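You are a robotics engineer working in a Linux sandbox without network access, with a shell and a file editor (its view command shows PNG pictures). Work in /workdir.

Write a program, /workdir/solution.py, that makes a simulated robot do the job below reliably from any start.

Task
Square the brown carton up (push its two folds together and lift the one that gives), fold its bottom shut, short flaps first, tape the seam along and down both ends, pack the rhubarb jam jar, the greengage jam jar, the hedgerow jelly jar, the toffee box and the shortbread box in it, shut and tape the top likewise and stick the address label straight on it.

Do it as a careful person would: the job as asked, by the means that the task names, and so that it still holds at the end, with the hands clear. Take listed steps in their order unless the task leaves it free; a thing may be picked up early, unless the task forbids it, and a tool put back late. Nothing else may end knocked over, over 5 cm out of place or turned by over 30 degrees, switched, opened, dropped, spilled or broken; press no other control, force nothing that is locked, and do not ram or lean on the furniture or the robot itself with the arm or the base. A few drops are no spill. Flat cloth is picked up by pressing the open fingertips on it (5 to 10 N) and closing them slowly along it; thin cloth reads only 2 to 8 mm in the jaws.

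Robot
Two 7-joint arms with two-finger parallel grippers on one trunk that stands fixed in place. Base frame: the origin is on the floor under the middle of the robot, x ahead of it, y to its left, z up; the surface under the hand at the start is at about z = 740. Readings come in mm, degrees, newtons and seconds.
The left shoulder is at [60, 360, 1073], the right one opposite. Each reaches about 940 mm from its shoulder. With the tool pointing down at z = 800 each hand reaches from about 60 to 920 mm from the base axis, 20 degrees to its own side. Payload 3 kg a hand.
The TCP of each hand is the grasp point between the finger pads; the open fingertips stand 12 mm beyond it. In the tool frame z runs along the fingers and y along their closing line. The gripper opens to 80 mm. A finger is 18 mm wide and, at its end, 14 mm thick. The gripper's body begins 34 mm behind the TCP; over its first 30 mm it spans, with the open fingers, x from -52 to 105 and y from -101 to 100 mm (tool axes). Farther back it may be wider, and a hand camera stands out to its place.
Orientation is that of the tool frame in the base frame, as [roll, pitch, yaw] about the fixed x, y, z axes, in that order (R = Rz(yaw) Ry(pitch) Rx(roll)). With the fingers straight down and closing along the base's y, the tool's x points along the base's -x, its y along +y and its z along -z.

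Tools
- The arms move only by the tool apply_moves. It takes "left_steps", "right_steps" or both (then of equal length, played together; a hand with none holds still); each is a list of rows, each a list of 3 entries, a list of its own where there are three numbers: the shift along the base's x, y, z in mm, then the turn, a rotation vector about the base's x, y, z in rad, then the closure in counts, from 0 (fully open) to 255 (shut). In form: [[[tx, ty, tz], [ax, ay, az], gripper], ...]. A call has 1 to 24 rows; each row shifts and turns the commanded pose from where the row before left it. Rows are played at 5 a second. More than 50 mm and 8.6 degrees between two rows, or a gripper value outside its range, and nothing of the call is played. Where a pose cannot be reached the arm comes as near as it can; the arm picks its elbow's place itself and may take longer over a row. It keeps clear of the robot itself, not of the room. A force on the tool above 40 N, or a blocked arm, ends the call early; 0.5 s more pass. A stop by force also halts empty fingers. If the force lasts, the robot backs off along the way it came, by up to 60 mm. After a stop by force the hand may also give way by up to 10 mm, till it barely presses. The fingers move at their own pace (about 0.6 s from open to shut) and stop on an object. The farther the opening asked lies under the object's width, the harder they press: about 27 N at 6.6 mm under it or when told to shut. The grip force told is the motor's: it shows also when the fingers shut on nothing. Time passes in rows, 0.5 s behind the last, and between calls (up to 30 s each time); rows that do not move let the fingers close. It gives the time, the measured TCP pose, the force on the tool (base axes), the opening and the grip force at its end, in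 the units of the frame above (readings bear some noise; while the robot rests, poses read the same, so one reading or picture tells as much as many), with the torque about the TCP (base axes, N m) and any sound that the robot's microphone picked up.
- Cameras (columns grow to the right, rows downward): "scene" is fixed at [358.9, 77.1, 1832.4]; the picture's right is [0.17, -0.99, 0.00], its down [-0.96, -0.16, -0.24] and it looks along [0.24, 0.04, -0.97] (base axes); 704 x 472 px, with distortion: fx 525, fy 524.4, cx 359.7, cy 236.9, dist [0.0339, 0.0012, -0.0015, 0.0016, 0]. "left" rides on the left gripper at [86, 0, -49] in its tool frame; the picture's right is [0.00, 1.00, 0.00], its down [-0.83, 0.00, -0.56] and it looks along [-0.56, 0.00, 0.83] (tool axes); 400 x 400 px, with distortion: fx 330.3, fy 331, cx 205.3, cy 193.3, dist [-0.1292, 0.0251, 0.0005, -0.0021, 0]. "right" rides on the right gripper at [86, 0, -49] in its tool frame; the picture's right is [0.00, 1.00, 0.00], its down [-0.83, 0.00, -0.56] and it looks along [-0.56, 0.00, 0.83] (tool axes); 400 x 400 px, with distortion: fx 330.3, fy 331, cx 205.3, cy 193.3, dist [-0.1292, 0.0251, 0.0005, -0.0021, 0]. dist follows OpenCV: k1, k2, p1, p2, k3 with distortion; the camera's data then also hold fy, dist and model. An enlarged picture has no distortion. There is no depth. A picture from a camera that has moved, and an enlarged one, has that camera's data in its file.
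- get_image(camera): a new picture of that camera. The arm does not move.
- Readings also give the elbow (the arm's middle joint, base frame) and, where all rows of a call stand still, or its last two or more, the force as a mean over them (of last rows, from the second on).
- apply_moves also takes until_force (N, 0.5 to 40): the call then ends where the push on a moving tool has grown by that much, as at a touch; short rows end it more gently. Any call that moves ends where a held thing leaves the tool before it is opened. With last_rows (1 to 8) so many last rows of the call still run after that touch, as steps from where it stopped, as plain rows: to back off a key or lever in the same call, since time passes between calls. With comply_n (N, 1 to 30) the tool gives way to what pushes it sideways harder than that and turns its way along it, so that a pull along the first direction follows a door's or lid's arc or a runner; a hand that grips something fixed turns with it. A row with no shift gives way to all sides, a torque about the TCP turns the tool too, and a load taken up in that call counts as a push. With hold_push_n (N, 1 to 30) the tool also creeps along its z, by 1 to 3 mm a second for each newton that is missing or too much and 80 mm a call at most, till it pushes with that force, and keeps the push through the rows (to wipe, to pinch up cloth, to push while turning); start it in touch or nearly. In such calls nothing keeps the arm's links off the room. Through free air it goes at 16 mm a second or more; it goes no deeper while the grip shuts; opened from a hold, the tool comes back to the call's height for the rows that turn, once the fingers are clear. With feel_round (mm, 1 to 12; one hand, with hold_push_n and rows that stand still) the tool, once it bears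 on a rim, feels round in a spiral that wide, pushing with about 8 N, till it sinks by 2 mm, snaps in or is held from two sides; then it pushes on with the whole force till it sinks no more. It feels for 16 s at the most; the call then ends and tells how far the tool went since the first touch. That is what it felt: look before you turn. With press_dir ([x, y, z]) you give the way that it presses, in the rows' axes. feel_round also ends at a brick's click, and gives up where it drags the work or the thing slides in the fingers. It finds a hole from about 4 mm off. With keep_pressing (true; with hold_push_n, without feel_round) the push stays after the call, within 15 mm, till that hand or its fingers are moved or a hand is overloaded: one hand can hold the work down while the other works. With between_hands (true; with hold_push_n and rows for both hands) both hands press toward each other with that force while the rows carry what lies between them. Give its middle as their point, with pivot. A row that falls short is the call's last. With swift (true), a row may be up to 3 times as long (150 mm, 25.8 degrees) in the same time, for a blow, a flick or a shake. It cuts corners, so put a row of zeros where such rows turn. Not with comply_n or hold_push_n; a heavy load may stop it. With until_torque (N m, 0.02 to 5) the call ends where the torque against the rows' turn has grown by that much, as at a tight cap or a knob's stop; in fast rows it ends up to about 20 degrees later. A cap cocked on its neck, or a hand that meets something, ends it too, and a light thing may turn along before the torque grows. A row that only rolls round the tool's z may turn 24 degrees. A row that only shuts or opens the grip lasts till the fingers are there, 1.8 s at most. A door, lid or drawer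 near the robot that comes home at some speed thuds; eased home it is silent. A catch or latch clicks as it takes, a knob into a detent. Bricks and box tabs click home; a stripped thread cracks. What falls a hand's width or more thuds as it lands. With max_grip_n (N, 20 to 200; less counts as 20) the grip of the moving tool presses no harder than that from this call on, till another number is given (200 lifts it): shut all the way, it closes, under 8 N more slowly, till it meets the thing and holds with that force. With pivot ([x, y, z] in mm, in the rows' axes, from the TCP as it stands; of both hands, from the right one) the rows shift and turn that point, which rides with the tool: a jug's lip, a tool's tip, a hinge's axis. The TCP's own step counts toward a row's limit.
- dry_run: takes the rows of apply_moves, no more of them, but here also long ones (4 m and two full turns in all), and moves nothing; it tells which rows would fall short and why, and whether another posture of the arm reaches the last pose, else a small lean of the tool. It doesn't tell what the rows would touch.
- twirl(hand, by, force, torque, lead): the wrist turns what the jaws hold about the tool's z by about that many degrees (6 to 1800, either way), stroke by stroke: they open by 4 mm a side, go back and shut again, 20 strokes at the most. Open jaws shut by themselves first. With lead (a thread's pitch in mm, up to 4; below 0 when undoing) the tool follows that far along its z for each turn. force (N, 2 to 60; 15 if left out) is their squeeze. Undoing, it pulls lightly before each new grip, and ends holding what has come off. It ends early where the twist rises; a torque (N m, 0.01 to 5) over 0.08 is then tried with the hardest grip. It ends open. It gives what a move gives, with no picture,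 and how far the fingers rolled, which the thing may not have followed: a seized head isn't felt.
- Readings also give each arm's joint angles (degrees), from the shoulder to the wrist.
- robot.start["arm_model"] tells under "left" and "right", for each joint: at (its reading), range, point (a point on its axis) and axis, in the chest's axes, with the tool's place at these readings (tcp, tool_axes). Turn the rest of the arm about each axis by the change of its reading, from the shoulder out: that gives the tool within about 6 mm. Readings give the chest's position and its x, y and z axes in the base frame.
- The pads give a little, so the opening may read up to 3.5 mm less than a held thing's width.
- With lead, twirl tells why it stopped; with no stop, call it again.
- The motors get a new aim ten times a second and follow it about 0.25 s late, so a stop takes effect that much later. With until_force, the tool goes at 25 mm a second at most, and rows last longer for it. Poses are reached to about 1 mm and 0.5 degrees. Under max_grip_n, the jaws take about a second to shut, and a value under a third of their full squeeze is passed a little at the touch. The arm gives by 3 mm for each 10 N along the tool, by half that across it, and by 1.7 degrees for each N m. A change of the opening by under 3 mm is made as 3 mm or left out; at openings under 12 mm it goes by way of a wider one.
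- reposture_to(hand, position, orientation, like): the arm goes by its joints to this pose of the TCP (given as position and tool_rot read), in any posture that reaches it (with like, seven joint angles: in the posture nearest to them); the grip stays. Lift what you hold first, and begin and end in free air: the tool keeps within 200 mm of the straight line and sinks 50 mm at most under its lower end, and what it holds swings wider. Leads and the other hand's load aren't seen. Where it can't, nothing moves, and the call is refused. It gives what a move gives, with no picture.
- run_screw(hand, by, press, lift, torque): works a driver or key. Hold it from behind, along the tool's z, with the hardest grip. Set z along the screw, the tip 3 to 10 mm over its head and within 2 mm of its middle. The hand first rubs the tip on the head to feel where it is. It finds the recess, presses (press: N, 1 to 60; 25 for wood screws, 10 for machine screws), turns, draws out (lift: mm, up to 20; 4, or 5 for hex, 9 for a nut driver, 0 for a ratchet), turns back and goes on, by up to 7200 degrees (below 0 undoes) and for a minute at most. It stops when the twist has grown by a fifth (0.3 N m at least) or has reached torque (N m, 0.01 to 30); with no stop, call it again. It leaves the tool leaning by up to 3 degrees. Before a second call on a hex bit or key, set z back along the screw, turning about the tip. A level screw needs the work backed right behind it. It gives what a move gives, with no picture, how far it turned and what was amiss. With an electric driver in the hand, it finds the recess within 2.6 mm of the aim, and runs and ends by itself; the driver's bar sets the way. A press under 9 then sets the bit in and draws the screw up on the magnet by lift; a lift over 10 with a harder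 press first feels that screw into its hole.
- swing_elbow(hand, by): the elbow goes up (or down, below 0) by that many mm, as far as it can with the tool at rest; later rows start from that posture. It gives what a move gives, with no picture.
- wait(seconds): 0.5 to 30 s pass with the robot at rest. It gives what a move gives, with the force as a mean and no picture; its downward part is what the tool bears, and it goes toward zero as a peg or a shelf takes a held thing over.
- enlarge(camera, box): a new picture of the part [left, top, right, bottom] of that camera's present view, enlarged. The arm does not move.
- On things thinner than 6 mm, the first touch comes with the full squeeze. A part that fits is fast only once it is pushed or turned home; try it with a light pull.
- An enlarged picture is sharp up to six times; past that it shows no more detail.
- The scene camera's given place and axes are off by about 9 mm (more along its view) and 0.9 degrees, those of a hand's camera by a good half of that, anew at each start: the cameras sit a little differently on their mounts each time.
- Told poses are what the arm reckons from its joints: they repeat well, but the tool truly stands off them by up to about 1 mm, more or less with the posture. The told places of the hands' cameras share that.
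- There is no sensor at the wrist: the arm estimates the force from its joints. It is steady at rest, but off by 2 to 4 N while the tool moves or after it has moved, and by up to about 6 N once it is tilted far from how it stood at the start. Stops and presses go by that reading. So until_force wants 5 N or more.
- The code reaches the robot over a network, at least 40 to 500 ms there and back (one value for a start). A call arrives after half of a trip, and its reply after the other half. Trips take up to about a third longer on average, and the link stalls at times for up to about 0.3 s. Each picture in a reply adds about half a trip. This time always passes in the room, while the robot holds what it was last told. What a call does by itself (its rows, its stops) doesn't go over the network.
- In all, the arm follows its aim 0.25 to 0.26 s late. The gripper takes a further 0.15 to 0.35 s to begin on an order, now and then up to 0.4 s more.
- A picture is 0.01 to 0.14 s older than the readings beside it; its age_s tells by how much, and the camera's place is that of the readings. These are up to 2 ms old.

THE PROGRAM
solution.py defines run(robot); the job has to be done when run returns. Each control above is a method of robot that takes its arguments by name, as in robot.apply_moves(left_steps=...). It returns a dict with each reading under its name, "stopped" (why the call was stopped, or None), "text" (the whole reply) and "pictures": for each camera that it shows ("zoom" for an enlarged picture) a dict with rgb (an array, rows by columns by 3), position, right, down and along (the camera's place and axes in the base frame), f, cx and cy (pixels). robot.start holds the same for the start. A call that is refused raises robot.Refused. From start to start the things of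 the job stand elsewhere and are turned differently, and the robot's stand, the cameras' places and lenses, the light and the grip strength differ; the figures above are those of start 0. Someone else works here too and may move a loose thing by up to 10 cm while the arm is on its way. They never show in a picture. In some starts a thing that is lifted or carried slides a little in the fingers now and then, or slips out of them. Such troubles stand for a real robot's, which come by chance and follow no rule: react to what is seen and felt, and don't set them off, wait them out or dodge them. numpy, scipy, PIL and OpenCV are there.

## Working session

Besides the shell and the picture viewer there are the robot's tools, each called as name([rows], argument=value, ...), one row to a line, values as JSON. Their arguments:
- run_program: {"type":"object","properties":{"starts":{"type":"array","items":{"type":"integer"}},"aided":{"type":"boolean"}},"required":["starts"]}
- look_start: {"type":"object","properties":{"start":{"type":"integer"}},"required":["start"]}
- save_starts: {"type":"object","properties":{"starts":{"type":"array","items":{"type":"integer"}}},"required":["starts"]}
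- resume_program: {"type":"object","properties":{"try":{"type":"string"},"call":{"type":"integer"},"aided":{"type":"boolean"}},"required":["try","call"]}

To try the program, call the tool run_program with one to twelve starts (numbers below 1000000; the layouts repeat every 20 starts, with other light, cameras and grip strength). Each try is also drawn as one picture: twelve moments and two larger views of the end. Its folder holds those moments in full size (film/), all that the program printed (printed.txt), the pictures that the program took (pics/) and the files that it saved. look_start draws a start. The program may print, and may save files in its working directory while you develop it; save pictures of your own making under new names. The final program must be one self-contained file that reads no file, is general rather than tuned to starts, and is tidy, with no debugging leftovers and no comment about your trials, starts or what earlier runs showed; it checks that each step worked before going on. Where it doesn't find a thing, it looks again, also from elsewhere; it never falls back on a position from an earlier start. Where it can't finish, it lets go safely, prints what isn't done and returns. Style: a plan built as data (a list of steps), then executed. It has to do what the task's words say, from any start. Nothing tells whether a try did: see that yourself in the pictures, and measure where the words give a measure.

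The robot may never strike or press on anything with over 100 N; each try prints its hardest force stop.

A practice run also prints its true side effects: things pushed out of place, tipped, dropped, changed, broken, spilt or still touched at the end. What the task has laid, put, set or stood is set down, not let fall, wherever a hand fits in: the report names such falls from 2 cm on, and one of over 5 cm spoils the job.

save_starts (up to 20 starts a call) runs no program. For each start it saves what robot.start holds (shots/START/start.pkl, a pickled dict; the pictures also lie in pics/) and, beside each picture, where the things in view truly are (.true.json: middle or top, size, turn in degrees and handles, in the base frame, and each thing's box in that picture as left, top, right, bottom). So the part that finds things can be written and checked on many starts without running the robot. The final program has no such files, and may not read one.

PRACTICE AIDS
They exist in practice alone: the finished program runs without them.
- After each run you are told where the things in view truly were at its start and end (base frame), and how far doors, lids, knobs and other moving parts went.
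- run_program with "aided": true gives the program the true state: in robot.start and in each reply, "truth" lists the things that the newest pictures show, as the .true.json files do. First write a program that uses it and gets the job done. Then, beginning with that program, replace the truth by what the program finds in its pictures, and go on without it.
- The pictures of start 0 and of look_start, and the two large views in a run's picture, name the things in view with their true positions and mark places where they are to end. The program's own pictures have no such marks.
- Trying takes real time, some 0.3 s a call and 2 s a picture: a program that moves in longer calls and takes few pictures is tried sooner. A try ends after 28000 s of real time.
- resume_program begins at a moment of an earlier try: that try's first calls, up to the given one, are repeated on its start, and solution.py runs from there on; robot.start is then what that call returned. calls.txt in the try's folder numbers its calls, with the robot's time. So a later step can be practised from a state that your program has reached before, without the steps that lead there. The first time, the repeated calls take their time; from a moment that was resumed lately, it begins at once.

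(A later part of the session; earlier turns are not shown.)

run_program(starts=[45,48,59,57], aided=true)

```text
start 45: the program ran to its end; ended at 1298 s after 475 calls; force stops 1, the hardest at 42 N; side effects: none; picture: runs/063_start45/film.png
truly, at the start (base frame, mm): brown carton middle [508.0, 84.0, 742.0], turned -92.0 degrees; rhubarb jam jar middle [602.0, 257.0, 771.0], turned -16.0 degrees; brown carton inside top [464.0, 85.0, 823.0], turned -92.0 degrees; greengage jam jar middle [487.0, 269.0, 771.0], turned -22.0 degrees; hedgerow jelly jar middle [709.0, 107.0, 771.0], turned 73.0 degrees; toffee box middle [558.0, 355.0, 770.0], turned 26.0 degrees; shortbread box middle [709.0, 211.0, 767.0], turned 69.0 degrees; address label middle [536.0, -475.0, 815.0], turned -92.0 degrees; brown carton back top flap middle [594.0, -79.0, 751.0], turned to 0.0 degrees (shut 90.0, open 0.0); carton leaflet middle [876.0, -23.0, 873.0], turned -89.0 degrees; brown carton back wall middle [503.0, -76.0, 751.0], turned to 178.0 degrees (shut 90.0, open 0.0); red tape gun middle [526.0, -324.0, 769.0], turned -2.0 degrees; brown carton front top flap middle [600.0, 81.0, 742.0], turned to 0.0 degrees (shut 90.0, open 0.0); brown carton left top flap middle [597.0, 116.0, 748.0], turned to 0.0 degrees (shut 90.0, open 0.0); brown carton back bottom flap middle [412.0, -73.0, 751.0], turned to 0.0 degrees (shut 90.0, open 0.0); brown carton left wall middle [509.0, 119.0, 748.0], turned to 2.0 degrees (shut 90.0, open 0.0)
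truly, at the end (base frame, mm): brown carton middle [535.0, 188.0, 792.0], turned 1.0 degrees; address label middle [536.0, -475.0, 815.0], turned -92.0 degrees; label feeder middle [562.0, -476.0, 777.0], turned -92.0 degrees; red tape gun middle [526.0, -321.0, 769.0], turned -2.0 degrees; brown carton front top flap middle [536.0, 147.0, 843.0], turned to 90.3 degrees (shut 90.0, open 0.0); brown carton left top flap middle [463.0, 105.0, 839.0], turned to 90.0 degrees (shut 90.0, open 0.0); brown carton left wall middle [422.0, 103.0, 792.0], turned to 88.8 degrees (shut 90.0, open 0.0); brown carton right top flap middle [615.0, 107.0, 839.0], turned to 90.0 degrees (shut 90.0, open 0.0); brown carton back top flap middle [541.0, 65.0, 843.0], turned to 90.3 degrees (shut 90.0, open 0.0)
truly, parts that move: brown carton back top flap turns from 90 (shut) to 0 (open) degrees: 0 at the start, -140.7 to 90.3 on the way, 90.3 at the end; brown carton back wall turns from 90 (shut) to 0 (open) degrees: 178 at the start, 49.3 to 178 on the way, 91.2 at the end; brown carton front top flap turns from 90 (shut) to 0 (open) degrees: 0 at the start, -137.8 to 90.3 on the way, 90.3 at the end; brown carton left top flap turns from 90 (shut) to 0 (open) degrees: 0 at the start, -25.6 to 106.3 on the way, 90 at the end; brown carton back bottom flap turns from 90 (shut) to 0 (open) degrees: 0 at the start, 0 to 90.3 on the way, 90 at the end; brown carton left wall turns from 90 (shut) to 0 (open) degrees: 2 at the start, 2 to 130.7 on the way, 88.8 at the end; brown carton front bottom flap turns from 90 (shut) to 0 (open) degrees: 0 at the start, 0 to 90.3 on the way, 90 at the end; brown carton left bottom flap turns from 90 (shut) to 0 (open) degrees: 0 at the start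, 0 to 141.9 on the way, 89.7 at the end
square the carton up: stopped in row 18 (right hand): the force on the tool passed its limit at 42 N (the read
stick the label on: reposture_to was refused: it found no way there; nothing moved
stick the label on: reposture_to was refused: it found no way there; nothing moved
Not done: stick the label on; check the label; clear the hands

start 48: the program ran to its end; ended at 1105 s after 446 calls; force stops 0; side effects: none; picture: runs/063_start48/film.png
truly, at the start (base frame, mm): brown carton middle [481.0, 81.0, 742.0], turned -71.0 degrees; rhubarb jam jar middle [578.0, 411.0, 771.0], turned 45.0 degrees; brown carton inside top [439.0, 66.0, 823.0], turned -71.0 degrees; greengage jam jar middle [456.0, 341.0, 771.0], turned -47.0 degrees; hedgerow jelly jar middle [707.0, -53.0, 771.0], turned -180.0 degrees; toffee box middle [723.0, 356.0, 770.0], turned 65.0 degrees; shortbread box middle [680.0, 213.0, 767.0], turned 37.0 degrees; address label middle [554.0, -471.0, 815.0], turned -90.0 degrees; brown carton back top flap middle [620.0, -40.0, 751.0], turned to 0.0 degrees (shut 90.0, open 0.0); brown carton back wall middle [534.0, -70.0, 751.0], turned to 178.0 degrees (shut 90.0, open 0.0); red tape gun middle [566.0, -308.0, 769.0], turned 6.0 degrees; carton leaflet middle [879.0, 42.0, 873.0], turned -96.0 degrees; brown carton left wall middle [469.0, 114.0, 748.0], turned to 2.0 degrees (shut 90.0, open 0.0); brown carton left top flap middle [552.0, 143.0, 748.0], turned to 0.0 degrees (shut 90.0, open 0.0); brown carton back bottom flap middle [448.0, -100.0, 751.0], turned to 0.0 degrees (shut 90.0, open 0.0); brown carton left bottom flap middle [387.0, 85.0, 748.0], turned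 to 0.0 degrees (shut 90.0, open 0.0)
truly, at the end (base frame, mm): brown carton middle [546.0, 184.0, 792.0], turned 0.0 degrees; address label middle [540.0, 64.0, 846.0], turned -90.0 degrees; label feeder middle [580.0, -471.0, 777.0], turned -90.0 degrees; red tape gun middle [562.0, -311.0, 769.0], turned 6.0 degrees; brown carton front top flap middle [546.0, 143.0, 843.0], turned to 90.3 degrees (shut 90.0, open 0.0); brown carton left top flap middle [472.0, 103.0, 839.0], turned to 90.0 degrees (shut 90.0, open 0.0); brown carton left wall middle [431.0, 103.0, 792.0], turned to 88.5 degrees (shut 90.0, open 0.0); brown carton right top flap middle [624.0, 101.0, 839.0], turned to 90.0 degrees (shut 90.0, open 0.0); brown carton back top flap middle [549.0, 61.0, 843.0], turned to 90.2 degrees (shut 90.0, open 0.0)
truly, parts that move: brown carton back top flap turns from 90 (shut) to 0 (open) degrees: 0 at the start, -139.7 to 90.3 on the way, 90.2 at the end; brown carton back wall turns from 90 (shut) to 0 (open) degrees: 178 at the start, 49.9 to 178 on the way, 91.5 at the end; brown carton left wall turns from 90 (shut) to 0 (open) degrees: 2 at the start, 2 to 130.1 on the way, 88.5 at the end; brown carton left top flap turns from 90 (shut) to 0 (open) degrees: 0 at the start, -25.9 to 107.6 on the way, 90 at the end; brown carton back bottom flap turns from 90 (shut) to 0 (open) degrees: 0 at the start, -0.1 to 90.3 on the way, 90 at the end; brown carton left bottom flap turns from 90 (shut) to 0 (open) degrees: 0 at the start, 0 to 143 on the way, 89.7 at the end; brown carton front bottom flap turns from 90 (shut) to 0 (open) degrees: 0 at the start, 0 to 90.3 on the way, 90 at the end; brown carton front top flap turns from 90 (shut) to 0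 (open) degrees: 0 at the start, -139.2 to 90.3 on the way, 90.3 at the end
stick the label on: a hand fell short of its aim
stick the label on: a hand fell short of its aim
Not done: stick the label on; check the label; clear the hands

start 59: the program ran to its end; ended at 1150 s after 470 calls; force stops 0; side effects: none; picture: runs/063_start59/film.png
truly, at the start (base frame, mm): brown carton middle [389.0, 151.0, 742.0], turned -79.0 degrees; rhubarb jam jar middle [396.0, 443.0, 771.0], turned 96.0 degrees; brown carton inside top [345.0, 142.0, 823.0], turned -79.0 degrees; greengage jam jar middle [509.0, 443.0, 771.0], turned 95.0 degrees; hedgerow jelly jar middle [483.0, 334.0, 771.0], turned 42.0 degrees; toffee box middle [589.0, 105.0, 770.0], turned 25.0 degrees; shortbread box middle [612.0, 369.0, 767.0], turned -88.0 degrees; address label middle [636.0, -374.0, 815.0], turned -92.0 degrees; brown carton back top flap middle [509.0, 11.0, 751.0], turned to 0.0 degrees (shut 90.0, open 0.0); brown carton back wall middle [419.0, -7.0, 751.0], turned to 178.0 degrees (shut 90.0, open 0.0); carton leaflet middle [827.0, 187.0, 873.0], turned -92.0 degrees; brown carton front top flap middle [479.0, 168.0, 742.0], turned to 0.0 degrees (shut 90.0, open 0.0); brown carton left top flap middle [468.0, 201.0, 748.0], turned to 0.0 degrees (shut 90.0, open 0.0); red tape gun middle [512.0, -208.0, 769.0], turned -7.0 degrees; brown carton left wall middle [382.0, 185.0, 748.0], turned to 2.0 degrees (shut 90.0, open 0.0); brown carton left bottom flap middle [296.0, 169.0, 748.0], turned to 0.0 degrees (shut 90.0, open 0.0)
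truly, at the end (base frame, mm): brown carton middle [509.0, 187.0, 792.0], turned -2.0 degrees; address label middle [498.0, 69.0, 845.0], turned -92.0 degrees; brown carton front top flap middle [508.0, 146.0, 843.0], turned to 90.3 degrees (shut 90.0, open 0.0); brown carton left top flap middle [432.0, 109.0, 839.0], turned to 90.0 degrees (shut 90.0, open 0.0); red tape gun middle [509.0, -207.0, 769.0], turned -5.0 degrees; label feeder middle [662.0, -375.0, 777.0], turned -92.0 degrees; brown carton left wall middle [392.0, 109.0, 792.0], turned to 88.5 degrees (shut 90.0, open 0.0); brown carton right top flap middle [585.0, 101.0, 839.0], turned to 90.0 degrees (shut 90.0, open 0.0); brown carton back top flap middle [509.0, 64.0, 843.0], turned to 90.2 degrees (shut 90.0, open 0.0)
truly, parts that move: brown carton back top flap turns from 90 (shut) to 0 (open) degrees: 0 at the start, -138.8 to 90.3 on the way, 90.2 at the end; brown carton back wall turns from 90 (shut) to 0 (open) degrees: 178 at the start, 50 to 178 on the way, 91.5 at the end; brown carton front top flap turns from 90 (shut) to 0 (open) degrees: 0 at the start, -137.3 to 90.3 on the way, 90.3 at the end; brown carton left top flap turns from 90 (shut) to 0 (open) degrees: 0 at the start, -25.6 to 106.5 on the way, 90 at the end; brown carton left wall turns from 90 (shut) to 0 (open) degrees: 2 at the start, 2 to 130 on the way, 88.5 at the end; brown carton left bottom flap turns from 90 (shut) to 0 (open) degrees: 0 at the start, 0 to 142.8 on the way, 89.7 at the end; brown carton back bottom flap turns from 90 (shut) to 0 (open) degrees: 0 at the start, 0 to 90.3 on the way, 90 at the end; brown carton front bottom flap turns from 90 (shut) to 0 (open) degrees: 0 at the start, 0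 to 90.3 on the way, 90 at the end
tape the top: stopped in row 4 (right hand): the held thing left the tool
stick the label on: a hand fell short of its aim
stick the label on: a hand fell short of its aim
Not done: stick the label on; check the label; clear the hands

start 57: the program ran to its end; ended at 345 s after 185 calls; force stops 1, the hardest at 40 N; side effects: none; picture: runs/063_start57/film.png
truly, at the start (base frame, mm): brown carton middle [595.0, 236.0, 742.0], turned -109.0 degrees; rhubarb jam jar middle [479.0, 484.0, 771.0], turned 157.0 degrees; brown carton inside top [553.0, 251.0, 823.0], turned -109.0 degrees; greengage jam jar middle [430.0, 260.0, 771.0], turned -37.0 degrees; hedgerow jelly jar middle [372.0, 496.0, 771.0], turned 126.0 degrees; toffee box middle [684.0, 482.0, 770.0], turned 179.0 degrees; shortbread box middle [603.0, 439.0, 767.0], turned 78.0 degrees; address label middle [546.0, -329.0, 815.0], turned -91.0 degrees; brown carton back top flap middle [629.0, 55.0, 751.0], turned to 0.0 degrees (shut 90.0, open 0.0); red tape gun middle [578.0, -157.0, 769.0], turned 5.0 degrees; carton leaflet middle [867.0, 10.0, 873.0], turned -92.0 degrees; brown carton back wall middle [543.0, 85.0, 751.0], turned to 178.0 degrees (shut 90.0, open 0.0); brown carton back bottom flap middle [456.0, 115.0, 751.0], turned to 0.0 degrees (shut 90.0, open 0.0); brown carton front top flap middle [681.0, 206.0, 742.0], turned to 0.0 degrees (shut 90.0, open 0.0); brown carton left bottom flap middle [524.0, 298.0, 748.0], turned to 0.0 degrees (shut 90.0, open 0.0); brown carton left top flap middle [689.0, 240.0, 748.0], turned to 0.0 degrees (shut 90.0, open 0.0)
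truly, at the end (base frame, mm): brown carton middle [418.0, 170.0, 871.0], turned -89.0 degrees; rhubarb jam jar middle [435.0, 529.0, 771.0], turned -158.0 degrees; brown carton inside top [500.0, 171.0, 916.0], turned -89.0 degrees; greengage jam jar middle [358.0, 427.0, 771.0], turned -37.0 degrees; hedgerow jelly jar middle [358.0, 493.0, 771.0], turned 126.0 degrees; toffee box middle [684.0, 482.0, 770.0], turned 179.0 degrees; shortbread box middle [600.0, 529.0, 767.0], turned 179.0 degrees; address label middle [546.0, -329.0, 815.0], turned -91.0 degrees; brown carton left bottom flap middle [499.0, 287.0, 959.0], turned to 0.2 degrees (shut 90.0, open 0.0); brown carton left wall middle [499.0, 287.0, 871.0], turned to 89.6 degrees (shut 90.0, open 0.0); brown carton front bottom flap middle [419.0, 170.0, 963.0], turned to 0.3 degrees (shut 90.0, open 0.0); brown carton back bottom flap middle [582.0, 171.0, 963.0], turned to 0.4 degrees (shut 90.0, open 0.0); brown carton left top flap middle [499.0, 288.0, 784.0], turned to -0.2 degrees (shut 90.0, open 0.0); brown carton back wall middle [582.0, 171.0, 871.0], turned to 90.4 degrees (shut 90.0, open 0.0); label feeder middle [572.0, -329.0, 777.0], turned -91.0 degrees; brown carton right bottom flap middle [501.0, 54.0, 959.0], turned to -0.0 degrees (shut 90.0, open 0.0)
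truly, parts that move: brown carton back top flap turns from 90 (shut) to 0 (open) degrees: 0 at the start, 0 to 0.2 on the way, 0.2 at the end; brown carton back wall turns from 90 (shut) to 0 (open) degrees: 178 at the start, 50.2 to 178 on the way, 90.4 at the end; brown carton back bottom flap turns from 90 (shut) to 0 (open) degrees: 0 at the start, 0 to 0.7 on the way, 0.4 at the end; brown carton front top flap turns from 90 (shut) to 0 (open) degrees: 0 at the start, 0 to 0.8 on the way, 0.8 at the end; brown carton left bottom flap turns from 90 (shut) to 0 (open) degrees: 0 at the start, 0 to 0.4 on the way, 0.2 at the end; brown carton left top flap turns from 90 (shut) to 0 (open) degrees: 0 at the start, -0.3 to 0 on the way, -0.2 at the end; brown carton right bottom flap turns from 90 (shut) to 0 (open) degrees: -0 at the start, -0.3 to -0 on the way, -0 at the end; brown carton right wall turns from 90 (shut) to 0 (open) degrees: 2 at the start, 2 to 129.8 on the way, 89.6 at the end
square the carton up: stopped in row 6 (left hand): the force on the tool passed its limit at 40 N (the readin
stand it bottom up: the carton does not stand open on its end
stand it bottom up: the carton is not as it should be
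Not done: stand it bottom up; fold the short bottom flaps; swing the seam into line; fold the long bottom flap
```

```bash
cd /workdir && ls runs | tail -12 && wc -l src/*.py && cat src/70_tape.py
```

```text
059_start0
059_start4
060_start5
061_start0
061_start1
061_start4
061_start5
062_start0
063_start45
063_start48
063_start57
063_start59
   90 src/10_head.py
  107 src/20_things.py
  226 src/30_vision.py
  173 src/40_arms.py
  142 src/50_find.py
  221 src/55_goods.py
  297 src/60_carton.py
  223 src/70_tape.py
   80 src/80_plan.py
   93 src/9_dev.py
 1652 total
# ------------------------------------------------------------------ tape and label

GRIP = np.array([-37.0, -16, 29])           # where the gun is held, in its frame as it lies
HANDLE, ROLLER_RADIUS = 22, 12.5
LEVER = np.array([180.0, -34, 0])           # from the grip to the roller
SHUT_FLAPS = (90, 90, 90, 90)
TAILS = {BOTTOM_UP: 54, UPRIGHT: 47}        # how far the tape runs down each end

# The right arm's joints, elbow out, for pointing ahead at the feeder and over the carton.
PEELING, LAYING = [-80, 45, 60, 145, -135, 35, -10], [-10, 40, 60, 120, -100, 55, 28]


def off_the_feeder(job, place):
    """The nearest place for the gun at which the wide hand that takes it clears the label's feeder."""
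    feeder = world(job.label, border(60, 60, FEEDER, 10) + 26 * X)
    places = [place + [0, shift, 0] for shift in span(0, 90, 5)]
    return next((one for one in places if clearance(at(one, Pose(GRIP, down(), OPEN)), feeder) > 12), place)


def grip_handle(job, height):
    """Close the right hand on the gun's handle, this much higher than for carrying it."""
    arms, grasp = job.arms, at(job.gun, Pose(GRIP + height * Z, down(), OPEN))
    try:
        arms.drive("right", [raised(grasp, 75)])
        arms.drive("right", [grasp], until_force=20)
        require(abs(arms.grip("right", SHUT) - HANDLE) < 3, "the gun's handle is not between the fingers")
    except Trouble:
        arms.drive("right", [opened(arms.aim["right"], OPEN), raised(grasp, 180)], step=20)
        raise
    if job.gun_home is None:
        job.gun_home = job.gun.copy()
    return grasp


def slide_gun(job, place):
    """Draw the gun over the table by the upper edge of its handle, with the hand above the feeder."""
    if apart(place, job.gun) > 1:
        grip_handle(job, 17)
        job.arms.drive("right", [Pose(GRIP + 17 * Z, down(), SHUT)], place, step=10)
        job.arms.grip("right", OPEN)
        job.gun = place.copy()


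def take_gun(job):
    """Find the gun and close the right hand on its handle."""
    for _ in range(4):
        last = job.gun
        job.arms.travel(220, last, right=Pose(GRIP + 150 * Z, down(), OPEN))
        job.gun = pinpoint(job, "right", "tape gun", tape_gun(), last)[0]
        if near(job.gun, last, 20, 12):
            break
    slide_gun(job, off_the_feeder(job, job.gun))
    job.held = Held("right", grip_handle(job, 0), job.gun)


def gun_axes(lean):
    """The upright gun: nose down at lean 0, nose ahead at 90, the roll on the far or upper side."""
    return np.column_stack([[sin(lean), 0, -cos(lean)], [cos(lean), 0, sin(lean)], -Y])


def carry_gun(job, path):
    job.arms.drive("right", path, step=30, sweep=6, rest=2)
    if job.arms.measured("right").opening < HANDLE - 6:
        raise Slipped("the gun has slipped out")


def tape_seam(job, attempt, hinge):
    """Roll the tape up the far end, along the seam and down the near end, and cut it there."""
    arms, top = job.arms, hinge + CARD / 2
    if not job.anchor:
        locate_carton(job, standing_carton(hinge, SHUT_FLAPS), SHUT_FLAPS)
        arms.travel(hinge + 130, job.carton, left=astride(hinge + 85), right=Pose(np.array([0, -300, 330.0]), down(70), OPEN))
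    hold_shut(job, hinge, 4)
    expect_flaps(job, hinge, SHUT_FLAPS, "the flaps are not shut", hands=["right"])
    take_gun(job)
    carton, lever, tail = job.carton, LEVER.copy(), TAILS[hinge]

    def rolling(x, z, facing, lean, press=0, gap=0):
        """The roller on the point x, z (from the top) of a face, set deeper by what arm and grip give."""
        normal, gun = np.array([cos(facing), 0, sin(facing)]), gun_axes(lean)
        sideways = np.cross(gun[:, 2], unit(gun @ lever))
        give = 0.45 * normal + 1.05 * sideways * (sideways @ normal)
        roller = [x, 0, top + z] + normal * (ROLLER_RADIUS + gap) - press * give
        return at(carton, Pose(roller - gun @ lever, gun @ down(), SHUT))

    def roll(*points, step=4, sweep=3):
        arms.drive("right", [rolling(*point) for point in points], step=step, sweep=sweep, rest=2)

    def bear_on(x, z, facing, lean, press):
        """Step toward a face till the roller comes no nearer, learn where it sits in the grip, and press."""
        normal, last = np.array([cos(facing), 0, sin(facing)]), np.inf
        for gap in span(4, -20, 4):
            roll((x, z, facing, lean, 0, gap))
            hand = arms.measured("right")
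            height = (local(carton, hand.p + hand.R @ down() @ lever) - [x, 0, top + z]) @ normal
            if last - height < 2:
                lever[:] -= (height - ROLLER_RADIUS + 1) * (normal @ gun_axes(lean))
                return roll((x, z, facing, lean, press))
            last = height
        raise Trouble("the roller does not meet the carton where it should")

    lifted = opened(moved(arms.aim["right"], 100 * Z), SHUT)
    carry_gun(job, [lifted, Pose(raised(lifted, 280).p + 30 * Y, gun_axes(90) @ down(), SHUT),
                    at(carton, Pose(np.array([160, -225, top + 200]), gun_axes(20) @ down(), SHUT)),
                    rolling(OUTER_L, 40, 0, -5, gap=18), rolling(OUTER_L, -tail, 0, -5, gap=12)])
    arms.sounds.clear()
    bear_on(OUTER_L, -tail, 0, -5, 8)
    roll((OUTER_L, -8, 0, -5, 7), step=6)
    roll((OUTER_L, -4, 0, -5, 0, 1), *((OUTER_L, 0, facing, -3, 0, 2) for facing in (0, 30, 60, 90)), (110, 0, 90, 0, 0, 3))
    bear_on(108, 0, 90, 0, 10)
    roll((40, 0, 90, 0, 10), step=6)
    require(any("rip" in sound for sound in arms.sounds), "the tape does not unroll")

    beside, job.anchor = flap_pose(Y, HALF_W, hinge, 90, 18, 50), None
    arms.drive("left", [astride(top + 18), moved(astride(top + 48), 60 * Y),
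                        Pose(np.array([-40, 140, top + 70]), down(-90), OPEN), moved(beside, 30 * Z), moved(beside, 3 * Z)],
               carton, step=20)
    arms.drive("left", [moved(beside, -7 * Z)], carton, step=3, rest=2)

    roll((-30, 0, 90, 20, 10), (-105, 0, 90, 62, 6), step=8)
    roll((-114, 0, 90, 65, 6), (-115, 0, 115, 68, 4), (-117, -2, 140, 70, 1), (-OUTER_L, -4, 160, 72, 0, 1),
         (-OUTER_L, -6, 180, 75, 0, 1.5), (-OUTER_L, -12, 180, 75, 0, 4))
    arms.drive("left", [moved(beside, 35 * Z), astride(top + 40, 45, 70), astride(top + 4, 45, 70)], carton, step=20)
    arms.drive("left", [astride(top - 10, 45, 70)], carton, step=3, rest=2)
    bear_on(-OUTER_L, -12, 180, 75, 11)
    roll((-OUTER_L, -tail, 180, 72, 11), step=6)
    arms.sounds.clear()
    for lean in (42, 36, 30):
        roll((-OUTER_L, -tail, 180, lean, 7), step=6, sweep=2)
        if any("snap" in sound for sound in arms.sounds):
            break
    else:
        raise Trouble("the blade does not cut the tape")
    roll((-OUTER_L, -tail, 180, lean, 0, 35), step=6)
    roll((-OUTER_L, -20, 180, 45, 0, 45), (-OUTER_L, 90, 180, 45, 0, 45), step=10)
    arms.drive("left", [astride(top + 50, 45, 70), Pose(np.array([0, 260, top + 160]), down(-45), OPEN)], carton, step=20)


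def put_gun_back(job, attempt, hinge):
    """Lay the gun down where it was taken from."""
    arms, place = job.arms, off_the_feeder(job, job.gun_home)
    rest = at(place, Pose(GRIP, down(), SHUT))
    if job.held:
        way = [at(job.carton, Pose(np.array([-60, -230, hinge + 190.0]), gun_axes(90) @ down(), SHUT)), raised(rest, 210)]
    else:
        take_gun(job)
        way = [raised(opened(arms.aim["right"], SHUT), 130), raised(rest, 130)]
    carry_gun(job, way + [moved(rest, 35 * Z)])
    arms.set_down("right", moved(rest, Z))
    job.gun, job.held = place, None
    arms.grip("right", OPEN)
    slide_gun(job, job.gun_home)
    arms.drive("right", [raised(arms.aim["right"], 180)])
    job.gun = pinpoint(job, "right", "tape gun", tape_gun(), job.gun_home)[0]
    require(near(job.gun, job.gun_home, 25, 15), "the gun does not lie in its place")
    job.gun_home = None


def check_tape(job, attempt, hinge):
    """With both hands off, the flaps have to stay shut, and tape has to show along the seam and down both ends."""
    arms, top = job.arms, hinge + CARD / 2
    expect_flaps(job, hinge, SHUT_FLAPS, "the tape does not hold the flaps shut", 12)
    arms.reposture("right", Pose(np.array([450.0, -400, 380]), down(45), OPEN))
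    for end, azimuth in ((-1, 0), (1, 180)):
        arms.travel(top + 120, job.carton, left=camera_pose([end * OUTER_L, 0, top], azimuth, 36, 220))
        view = arms.look("left")
        for line in (lattice(end * span(0, 110, 10), [0], [top]), lattice([end * OUTER_L], [0], top - span(10, 40, 5))):
            stripes = world(job.carton, line + lattice([0], [-8, 8, -45, 45], [0])[:, None])
            logs = np.log(pick(view.image, view.project(stripes)) + 4)
            contrast = np.linalg.norm(logs[:2].mean(0) - logs[2:].mean(0), axis=1)
            require(np.sort(contrast)[1] > 0.09, "the tape does not run the whole way")


def label_pose(x, z, pitch, opening):
    """The right hand pointing ahead and down by the pitch, one finger over the other."""
    return Pose(np.array([x, 0, z], float), turn(Y, pitch - 90) @ down(90), opening)


def stick_label(job, attempt):
    """Peel the label off by its free end, lay it lengthwise on the right flap and press it down."""
    arms = job.arms
    for _ in range(3):
        last = job.label
        arms.travel(280, right=camera_pose(world(last, FEEDER * Z), 90, 11, 240))
        view = arms.look("right")
        guess = search([view], label_feeder(), around(last, 120, 4), span(-30, 30, 3))[0]
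        job.label, quality = fit([view], address_label(FEEDER), guess, [15, 15, 6], (5, 2.5))
        if near(job.label, last, 25, 20):
            break
    require(quality[0] > 0.6, "the label is not on its feeder")
    arms.reposture("right", at(job.label, label_pose(-70, 240, 50, 50)), PEELING)
    arms.drive("right", [label_pose(x, z, 50, 50) for x, z in ((-90, 170), (-90, 89), (-45, 89))], job.label, step=12, rest=2)
    arms.drive("right", [label_pose(-37, 111, 50, 50)], job.label, step=5, rest=1)
    arms.grip("right", SHUT, max_grip_n=20)
    arms.drive("right", [label_pose(-20, 159, 50, SHUT), label_pose(-10, 229, 50, SHUT)], job.label, step=8, rest=1)

    top = UPRIGHT + CARD / 2
    flap = np.array([*world(job.carton, [0, -38, 0])[:2], job.carton[2]])
    arms.drive("right", [raised(arms.aim["right"], 290)])
    arms.reposture("right", at(flap, label_pose(-27, 290, 40, SHUT)), LAYING)
    arms.drive("right", [label_pose(-27, top + 80, 40, SHUT)], flap, step=20, rest=2)
    arms.drive("right", [label_pose(x, top + z, pitch, SHUT) for x, z, pitch in ((-27, 68, 40), (-40, 48, 45), (-47, 30, 50))],
               flap, step=4, rest=1)
    arms.grip("right", 12)
    arms.drive("right", [label_pose(-70, top + 30, 50, 12)], flap, step=3, rest=1)
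    arms.drive("right", [label_pose(-90, top + 90, 50, 12)], flap, step=10)
    for x in (38, 0, -38):
        press = Pose(np.array([x, 0, top + 9]), turn(X, 10) @ down(90), 8)
        arms.drive("right", [moved(press, 25 * Z)], flap, step=20)
        arms.drive("right", [press], flap, step=5, rest=3)
        arms.drive("right", [moved(press, 25 * Z)], flap, step=10)


def check_label(job, attempt):
    arms, top = job.arms, UPRIGHT + CARD / 2
    aimed = np.array([*world(job.carton, [0, -38, 0])[:2], job.carton[2]])
    arms.travel(260, right=camera_pose(world(aimed, top * Z), 90, 20, 260))
    view = arms.look("right")
    guess = search([view], address_label(top), around(aimed, 40, 3))[0]
    place, quality = fit([view], address_label(top), guess, [15, 15, 6], (5, 2.5))
    require(quality[0] > 0.5 and near(place, aimed, 25, 6), "the label is not straight on the carton")
```

```bash
cd /workdir && cat src/40_arms.py src/80_plan.py
```

```text
# ------------------------------------------------------------------ the arms

Pose = namedtuple("Pose", "p R opening")
SHUT, OPEN = 0, 80
CAMERA, CAMERA_SLOPE = np.array([86.0, 0, -49]), 34.1


class Slipped(Trouble):
    """The held thing has left the fingers."""


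class Touched(Trouble):
    """A guarded move has met something."""


def at(place, pose):
    """A pose given in the frame of a place, in the base frame."""
    return Pose(world(place, pose.p), turn(Z, place[2]) @ pose.R, pose.opening)


def moved(pose, shift):
    return pose._replace(p=pose.p + shift)


def backed(pose, distance):
    return moved(pose, -distance * pose.R[:, 2])


def raised(pose, height):
    return moved(pose, Z * max(height - pose.p[2], 0))


def opened(pose, opening):
    return pose._replace(opening=opening)


def camera_pose(target, azimuth, slope, distance):
    """The hand camera looks at the target toward the azimuth, by the slope off straight down."""
    along = turn(Z, azimuth) @ [sin(slope), 0, -cos(slope)]
    R = turn(Z, azimuth) @ turn(Y, CAMERA_SLOPE - slope) @ down()
    return Pose(target - distance * along - R @ CAMERA, R, OPEN)


def heading(hand, pose):
    """The yaw of a hand that points roughly down, counted within the range of its wrist."""
    middle = -45 * SIDE[hand]
    return middle + wrap(np.degrees(np.arctan2(-pose.R[1, 0], -pose.R[0, 0])) - middle)


def reachable(hand, pose, spare=3):
    """Whether the arm reaches a pose that points roughly down, with this much to spare."""
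    x, y, z = backed(pose, 210).p + TABLE - [60, 360 * SIDE[hand], 1073]
    roll = SIDE[hand] * (heading(hand, pose) - np.degrees(np.arctan2(y, x)))
    return abs(np.hypot(np.hypot(x, y) - 88, z) - 450) < 253 - spare and abs(roll + 45) < 148 - spare


def clearance(pose, points, load=None):
    """The room between the points and a hand that comes in along its fingers, with its load (radius, depth)."""
    x, y, z = ((points - pose.p) @ pose.R).T
    half = pose.opening / 2
    parts = [(-9, 9, half + 17, 12), (-10, 10, half + 22, 4), (-13, 13, half + 27, -9),
             (-28, 28, 101, -34), (-52, 110, 18, -44), (-70, 70, 70, -110)]
    if load:
        parts.append((-load[0], load[0], load[0], load[1]))
    return min(np.max([low - x, x - high, np.abs(y) - wide, z - front], axis=0).min()
               for low, high, wide, front in parts)


class Arms:
    """Moves the hands through lists of poses and keeps track of what each was last told."""

    def __init__(self, robot):
        self.robot, self.reading, self.sounds = robot, dict(robot.start), []
        self.aim = {hand: self.measured(hand) for hand in HANDS}
        self.gains, self.mount_error = {}, {hand: np.zeros(6) for hand in HANDS}

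    def measured(self, hand):
        R = Rotation.from_euler("xyz", self.reading[hand + "_tool_rot"], True).as_matrix()
        return Pose(self.reading[hand + "_position"] - TABLE, R, self.reading[hand + "_grip_width"])

    def force(self, hand):
        return np.array(self.reading[hand + "_ft_force"])

    def call(self, control, **arguments):
        try:
            reply = getattr(self.robot, control)(**arguments)
        except self.robot.Refused as refusal:
            raise Trouble(f"{control} was refused: {refusal}")
        self.reading.update(reply)
        self.sounds += [line for line in reply["text"].splitlines() if line.startswith("heard")]
        return reply

    def settle(self, hands):
        """Take the measured poses as the commanded ones, as the robot does after a stop."""
        for hand in hands:
            self.aim[hand] = opened(self.measured(hand), self.aim[hand].opening)

    def move(self, place=(0, 0, 0), left=(), right=(), step=40, sweep=7, rest=0, **options):
        """Play both paths, given in the frame of the place, together: step and sweep are per row."""
        paths = {hand: [at(place, pose) for pose in path] for hand, path in zip(HANDS, (left, right)) if path}
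        tracks = {hand: [self.aim[hand]] for hand in paths}
        for index in range(max(map(len, paths.values()))):
            legs = {hand: (tracks[hand][-1], path[min(index, len(path) - 1)]) for hand, path in paths.items()}
            turns = {hand: Rotation.from_matrix(b.R @ a.R.T).as_rotvec() for hand, (a, b) in legs.items()}
            count = int(np.ceil(max(max(np.linalg.norm(b.p - a.p) / step, 1e-3,
                                        np.degrees(np.linalg.norm(turns[hand])) / sweep)
                                    for hand, (a, b) in legs.items())))
            for hand, (a, b) in legs.items():
                tracks[hand] += [Pose(a.p + (b.p - a.p) * k, Rotation.from_rotvec(turns[hand] * k).as_matrix() @ a.R,
                                      b.opening) for k in np.arange(1, count + 1) / count]
        tracks = {hand: track + track[-1:] * rest for hand, track in tracks.items()}
        for first in range(0, max(map(len, tracks.values())) - 1, 24):
            self.play({hand: track[first:first + 25] for hand, track in tracks.items()}, options)

    def play(self, tracks, options):
        rows = {hand + "_steps": [[(b.p - a.p).tolist(), Rotation.from_matrix(b.R @ a.R.T).as_rotvec().tolist(),
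                                   int(np.clip(round(255 * (1 - b.opening / OPEN)), 0, 255))]
                                  for a, b in zip(track, track[1:])] for hand, track in tracks.items()}
        reply = self.call("apply_moves", **rows, **options)
        self.aim.update({hand: track[-1] for hand, track in tracks.items()})
        if reply["stopped"]:
            self.settle(HANDS)
            reason = reply["stopped"].split(";")[0]
            raise (Slipped if "left the tool" in reason else Touched if "as was asked" in reason else Trouble)(reason)
        if "out of reach" in reply["text"]:
            self.settle(tracks)
            raise Trouble("a hand fell short of its aim")

    def drive(self, hand, path, place=(0, 0, 0), **options):
        self.move(place, **{hand: path}, **options)

    def both(self, place, pose_of, values, **options):
        """Move both hands through pose_of(side, value) for each of the values."""
        self.move(place, *([pose_of(SIDE[hand], value) for value in values] for hand in HANDS), **options)

    def grip(self, hand, opening, **options):
        self.drive(hand, [opened(self.aim[hand], opening)], **options)
        return self.measured(hand).opening

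    def set_down(self, hand, pose):
        """Lower a held thing to the pose, or till it meets the table if it has slid in the fingers."""
        with contextlib.suppress(Touched):
            self.drive(hand, [opened(pose, SHUT)], until_force=10)

    def route(self, hand, goal, height):
        """A way up to the height, across, turning the way that the wrist can, and down to the goal."""
        a, b = raised(self.aim[hand], height), raised(goal, height)
        half_turn = (heading(hand, b) - heading(hand, a)) / 2
        tilt = Rotation.from_matrix(b.R @ (turn(Z, 2 * half_turn) @ a.R).T).as_rotvec()
        R = turn(Z, -half_turn) @ Rotation.from_rotvec(tilt / 2).as_matrix() @ turn(Z, 2 * half_turn) @ a.R
        return [a, Pose((a.p + b.p) / 2, R, b.opening), b, goal]

    def travel(self, height, place=(0, 0, 0), **goals):
        self.move(**{hand: self.route(hand, at(place, goal), height) for hand, goal in goals.items()})

    def reposture(self, hand, pose, like=None):
        """Go to a pose in free air with the joints like these, or else with the elbow in its ordinary place."""
        self.call("reposture_to", hand=hand, position=(pose.p + TABLE).tolist(),
                  orientation=Rotation.from_matrix(pose.R).as_euler("xyz", True).tolist(),
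                  like=like or [0, 0, 0, 130, 0, 50, float(SIDE[hand] * heading(hand, pose))])
        self.settle([hand])

    def wait(self, seconds):
        self.call("wait", seconds=seconds)

    def look(self, hand):
        picture = self.call("get_image", camera=hand)["pictures"][hand]
        if hand not in self.gains:
            self.gains[hand] = white_balance(picture["rgb"])
        tool = self.measured(hand)
        return View(hand, picture, tool, tool.opening, self.gains[hand], self.mount_error)


# ------------------------------------------------------------------ the plan

def clear_hands(job, attempt=0):
    """Lift both hands away from the work."""
    job.arms.travel(330, **{hand: Pose(np.array([430.0, SIDE[hand] * 400, 360]), down(-45 * SIDE[hand]), OPEN)
                            for hand in HANDS})


# tries: how often a step may fail; back: how many steps before it the work is then taken up again.
Step = namedtuple("Step", "name action tries arguments back", defaults=(3, (), 0))
PLAN = [Step("survey the table", survey),
        Step("calibrate the cameras", calibrate),
        Step("find the things", find_things),
        Step("tell the goods apart", name_goods),
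        Step("clear the work spot", clear_work_spot, 10),
        Step("slide the carton to the work spot", slide_carton),
        Step("square the carton up", square_up),
        Step("stand it bottom up", stand_bottom_up),
        Step("fold the short bottom flaps", fold_short_bottom_flaps),
        Step("swing the seam into line", swing_carton),
        Step("fold the long bottom flaps", fold_long_bottom_flaps),
        Step("tape the bottom", tape_seam, 6, [BOTTOM_UP]),
        Step("put the tape gun back", put_gun_back, 6, [BOTTOM_UP]),
        Step("check the bottom tape", check_tape, 3, [BOTTOM_UP], 2),
        Step("turn the carton upright", turn_upright),
        Step("spread the top flaps", spread_flaps),
        *(Step(f"pack the {good.name}", pack, 6, [good]) for good in GOODS),
        Step("fold the short top flaps", fold_short_top_flaps),
        Step("fold the long top flaps", fold_long_top_flaps),
        Step("tape the top", tape_seam, 6, [UPRIGHT]),
        Step("put the tape gun back", put_gun_back, 6, [UPRIGHT]),
        Step("check the top tape", check_tape, 3, [UPRIGHT], 2),
        Step("stick the label on", stick_label),
        Step("check the label", check_label, 1),
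        Step("clear the hands", clear_hands)]


def free_hand(job, trouble):
    """After trouble, put a held thing back where it was taken, or note where it has fallen."""
    arms, (hand, pose, place), job.held = job.arms, job.held, None
    fallen = isinstance(trouble, Slipped) or arms.measured(hand).opening < 10
    if fallen:
        place[:2] += (arms.aim[hand].p - pose.p)[:2]
    arms.drive(hand, [raised(arms.aim[hand], 330)], step=30)
    arms.reposture(hand, raised(pose, 300))
    if not fallen:
        arms.drive(hand, [opened(moved(pose, 40 * Z), SHUT)], step=30)
        arms.set_down(hand, moved(pose, Z))
    arms.grip(hand, pose.opening)
    arms.drive(hand, [raised(arms.aim[hand], 200)], step=20)


def perform(job, step, attempt):
    """Try a step once; returns whether it worked."""
    try:
        step.action(job, attempt, *step.arguments)
        return True
    except Trouble as trouble:
        print(f"{step.name}: {trouble}")
        if job.held:
            with contextlib.suppress(Trouble):
                free_hand(job, trouble)
        return False


def run(robot):
    job, index, failures = Job(robot), 0, [0] * len(PLAN)
    while index < len(PLAN):
        step = PLAN[index]
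        if perform(job, step, failures[index]):
            index += 1
            continue
        failures[index] += 1
        if failures[index] == step.tries:
            with contextlib.suppress(Trouble):
                clear_hands(job)
            print("Not done: " + "; ".join(step.name for step in PLAN[index:]))
            return
        index -= step.back
    print("The carton is packed, taped and labelled.")
```

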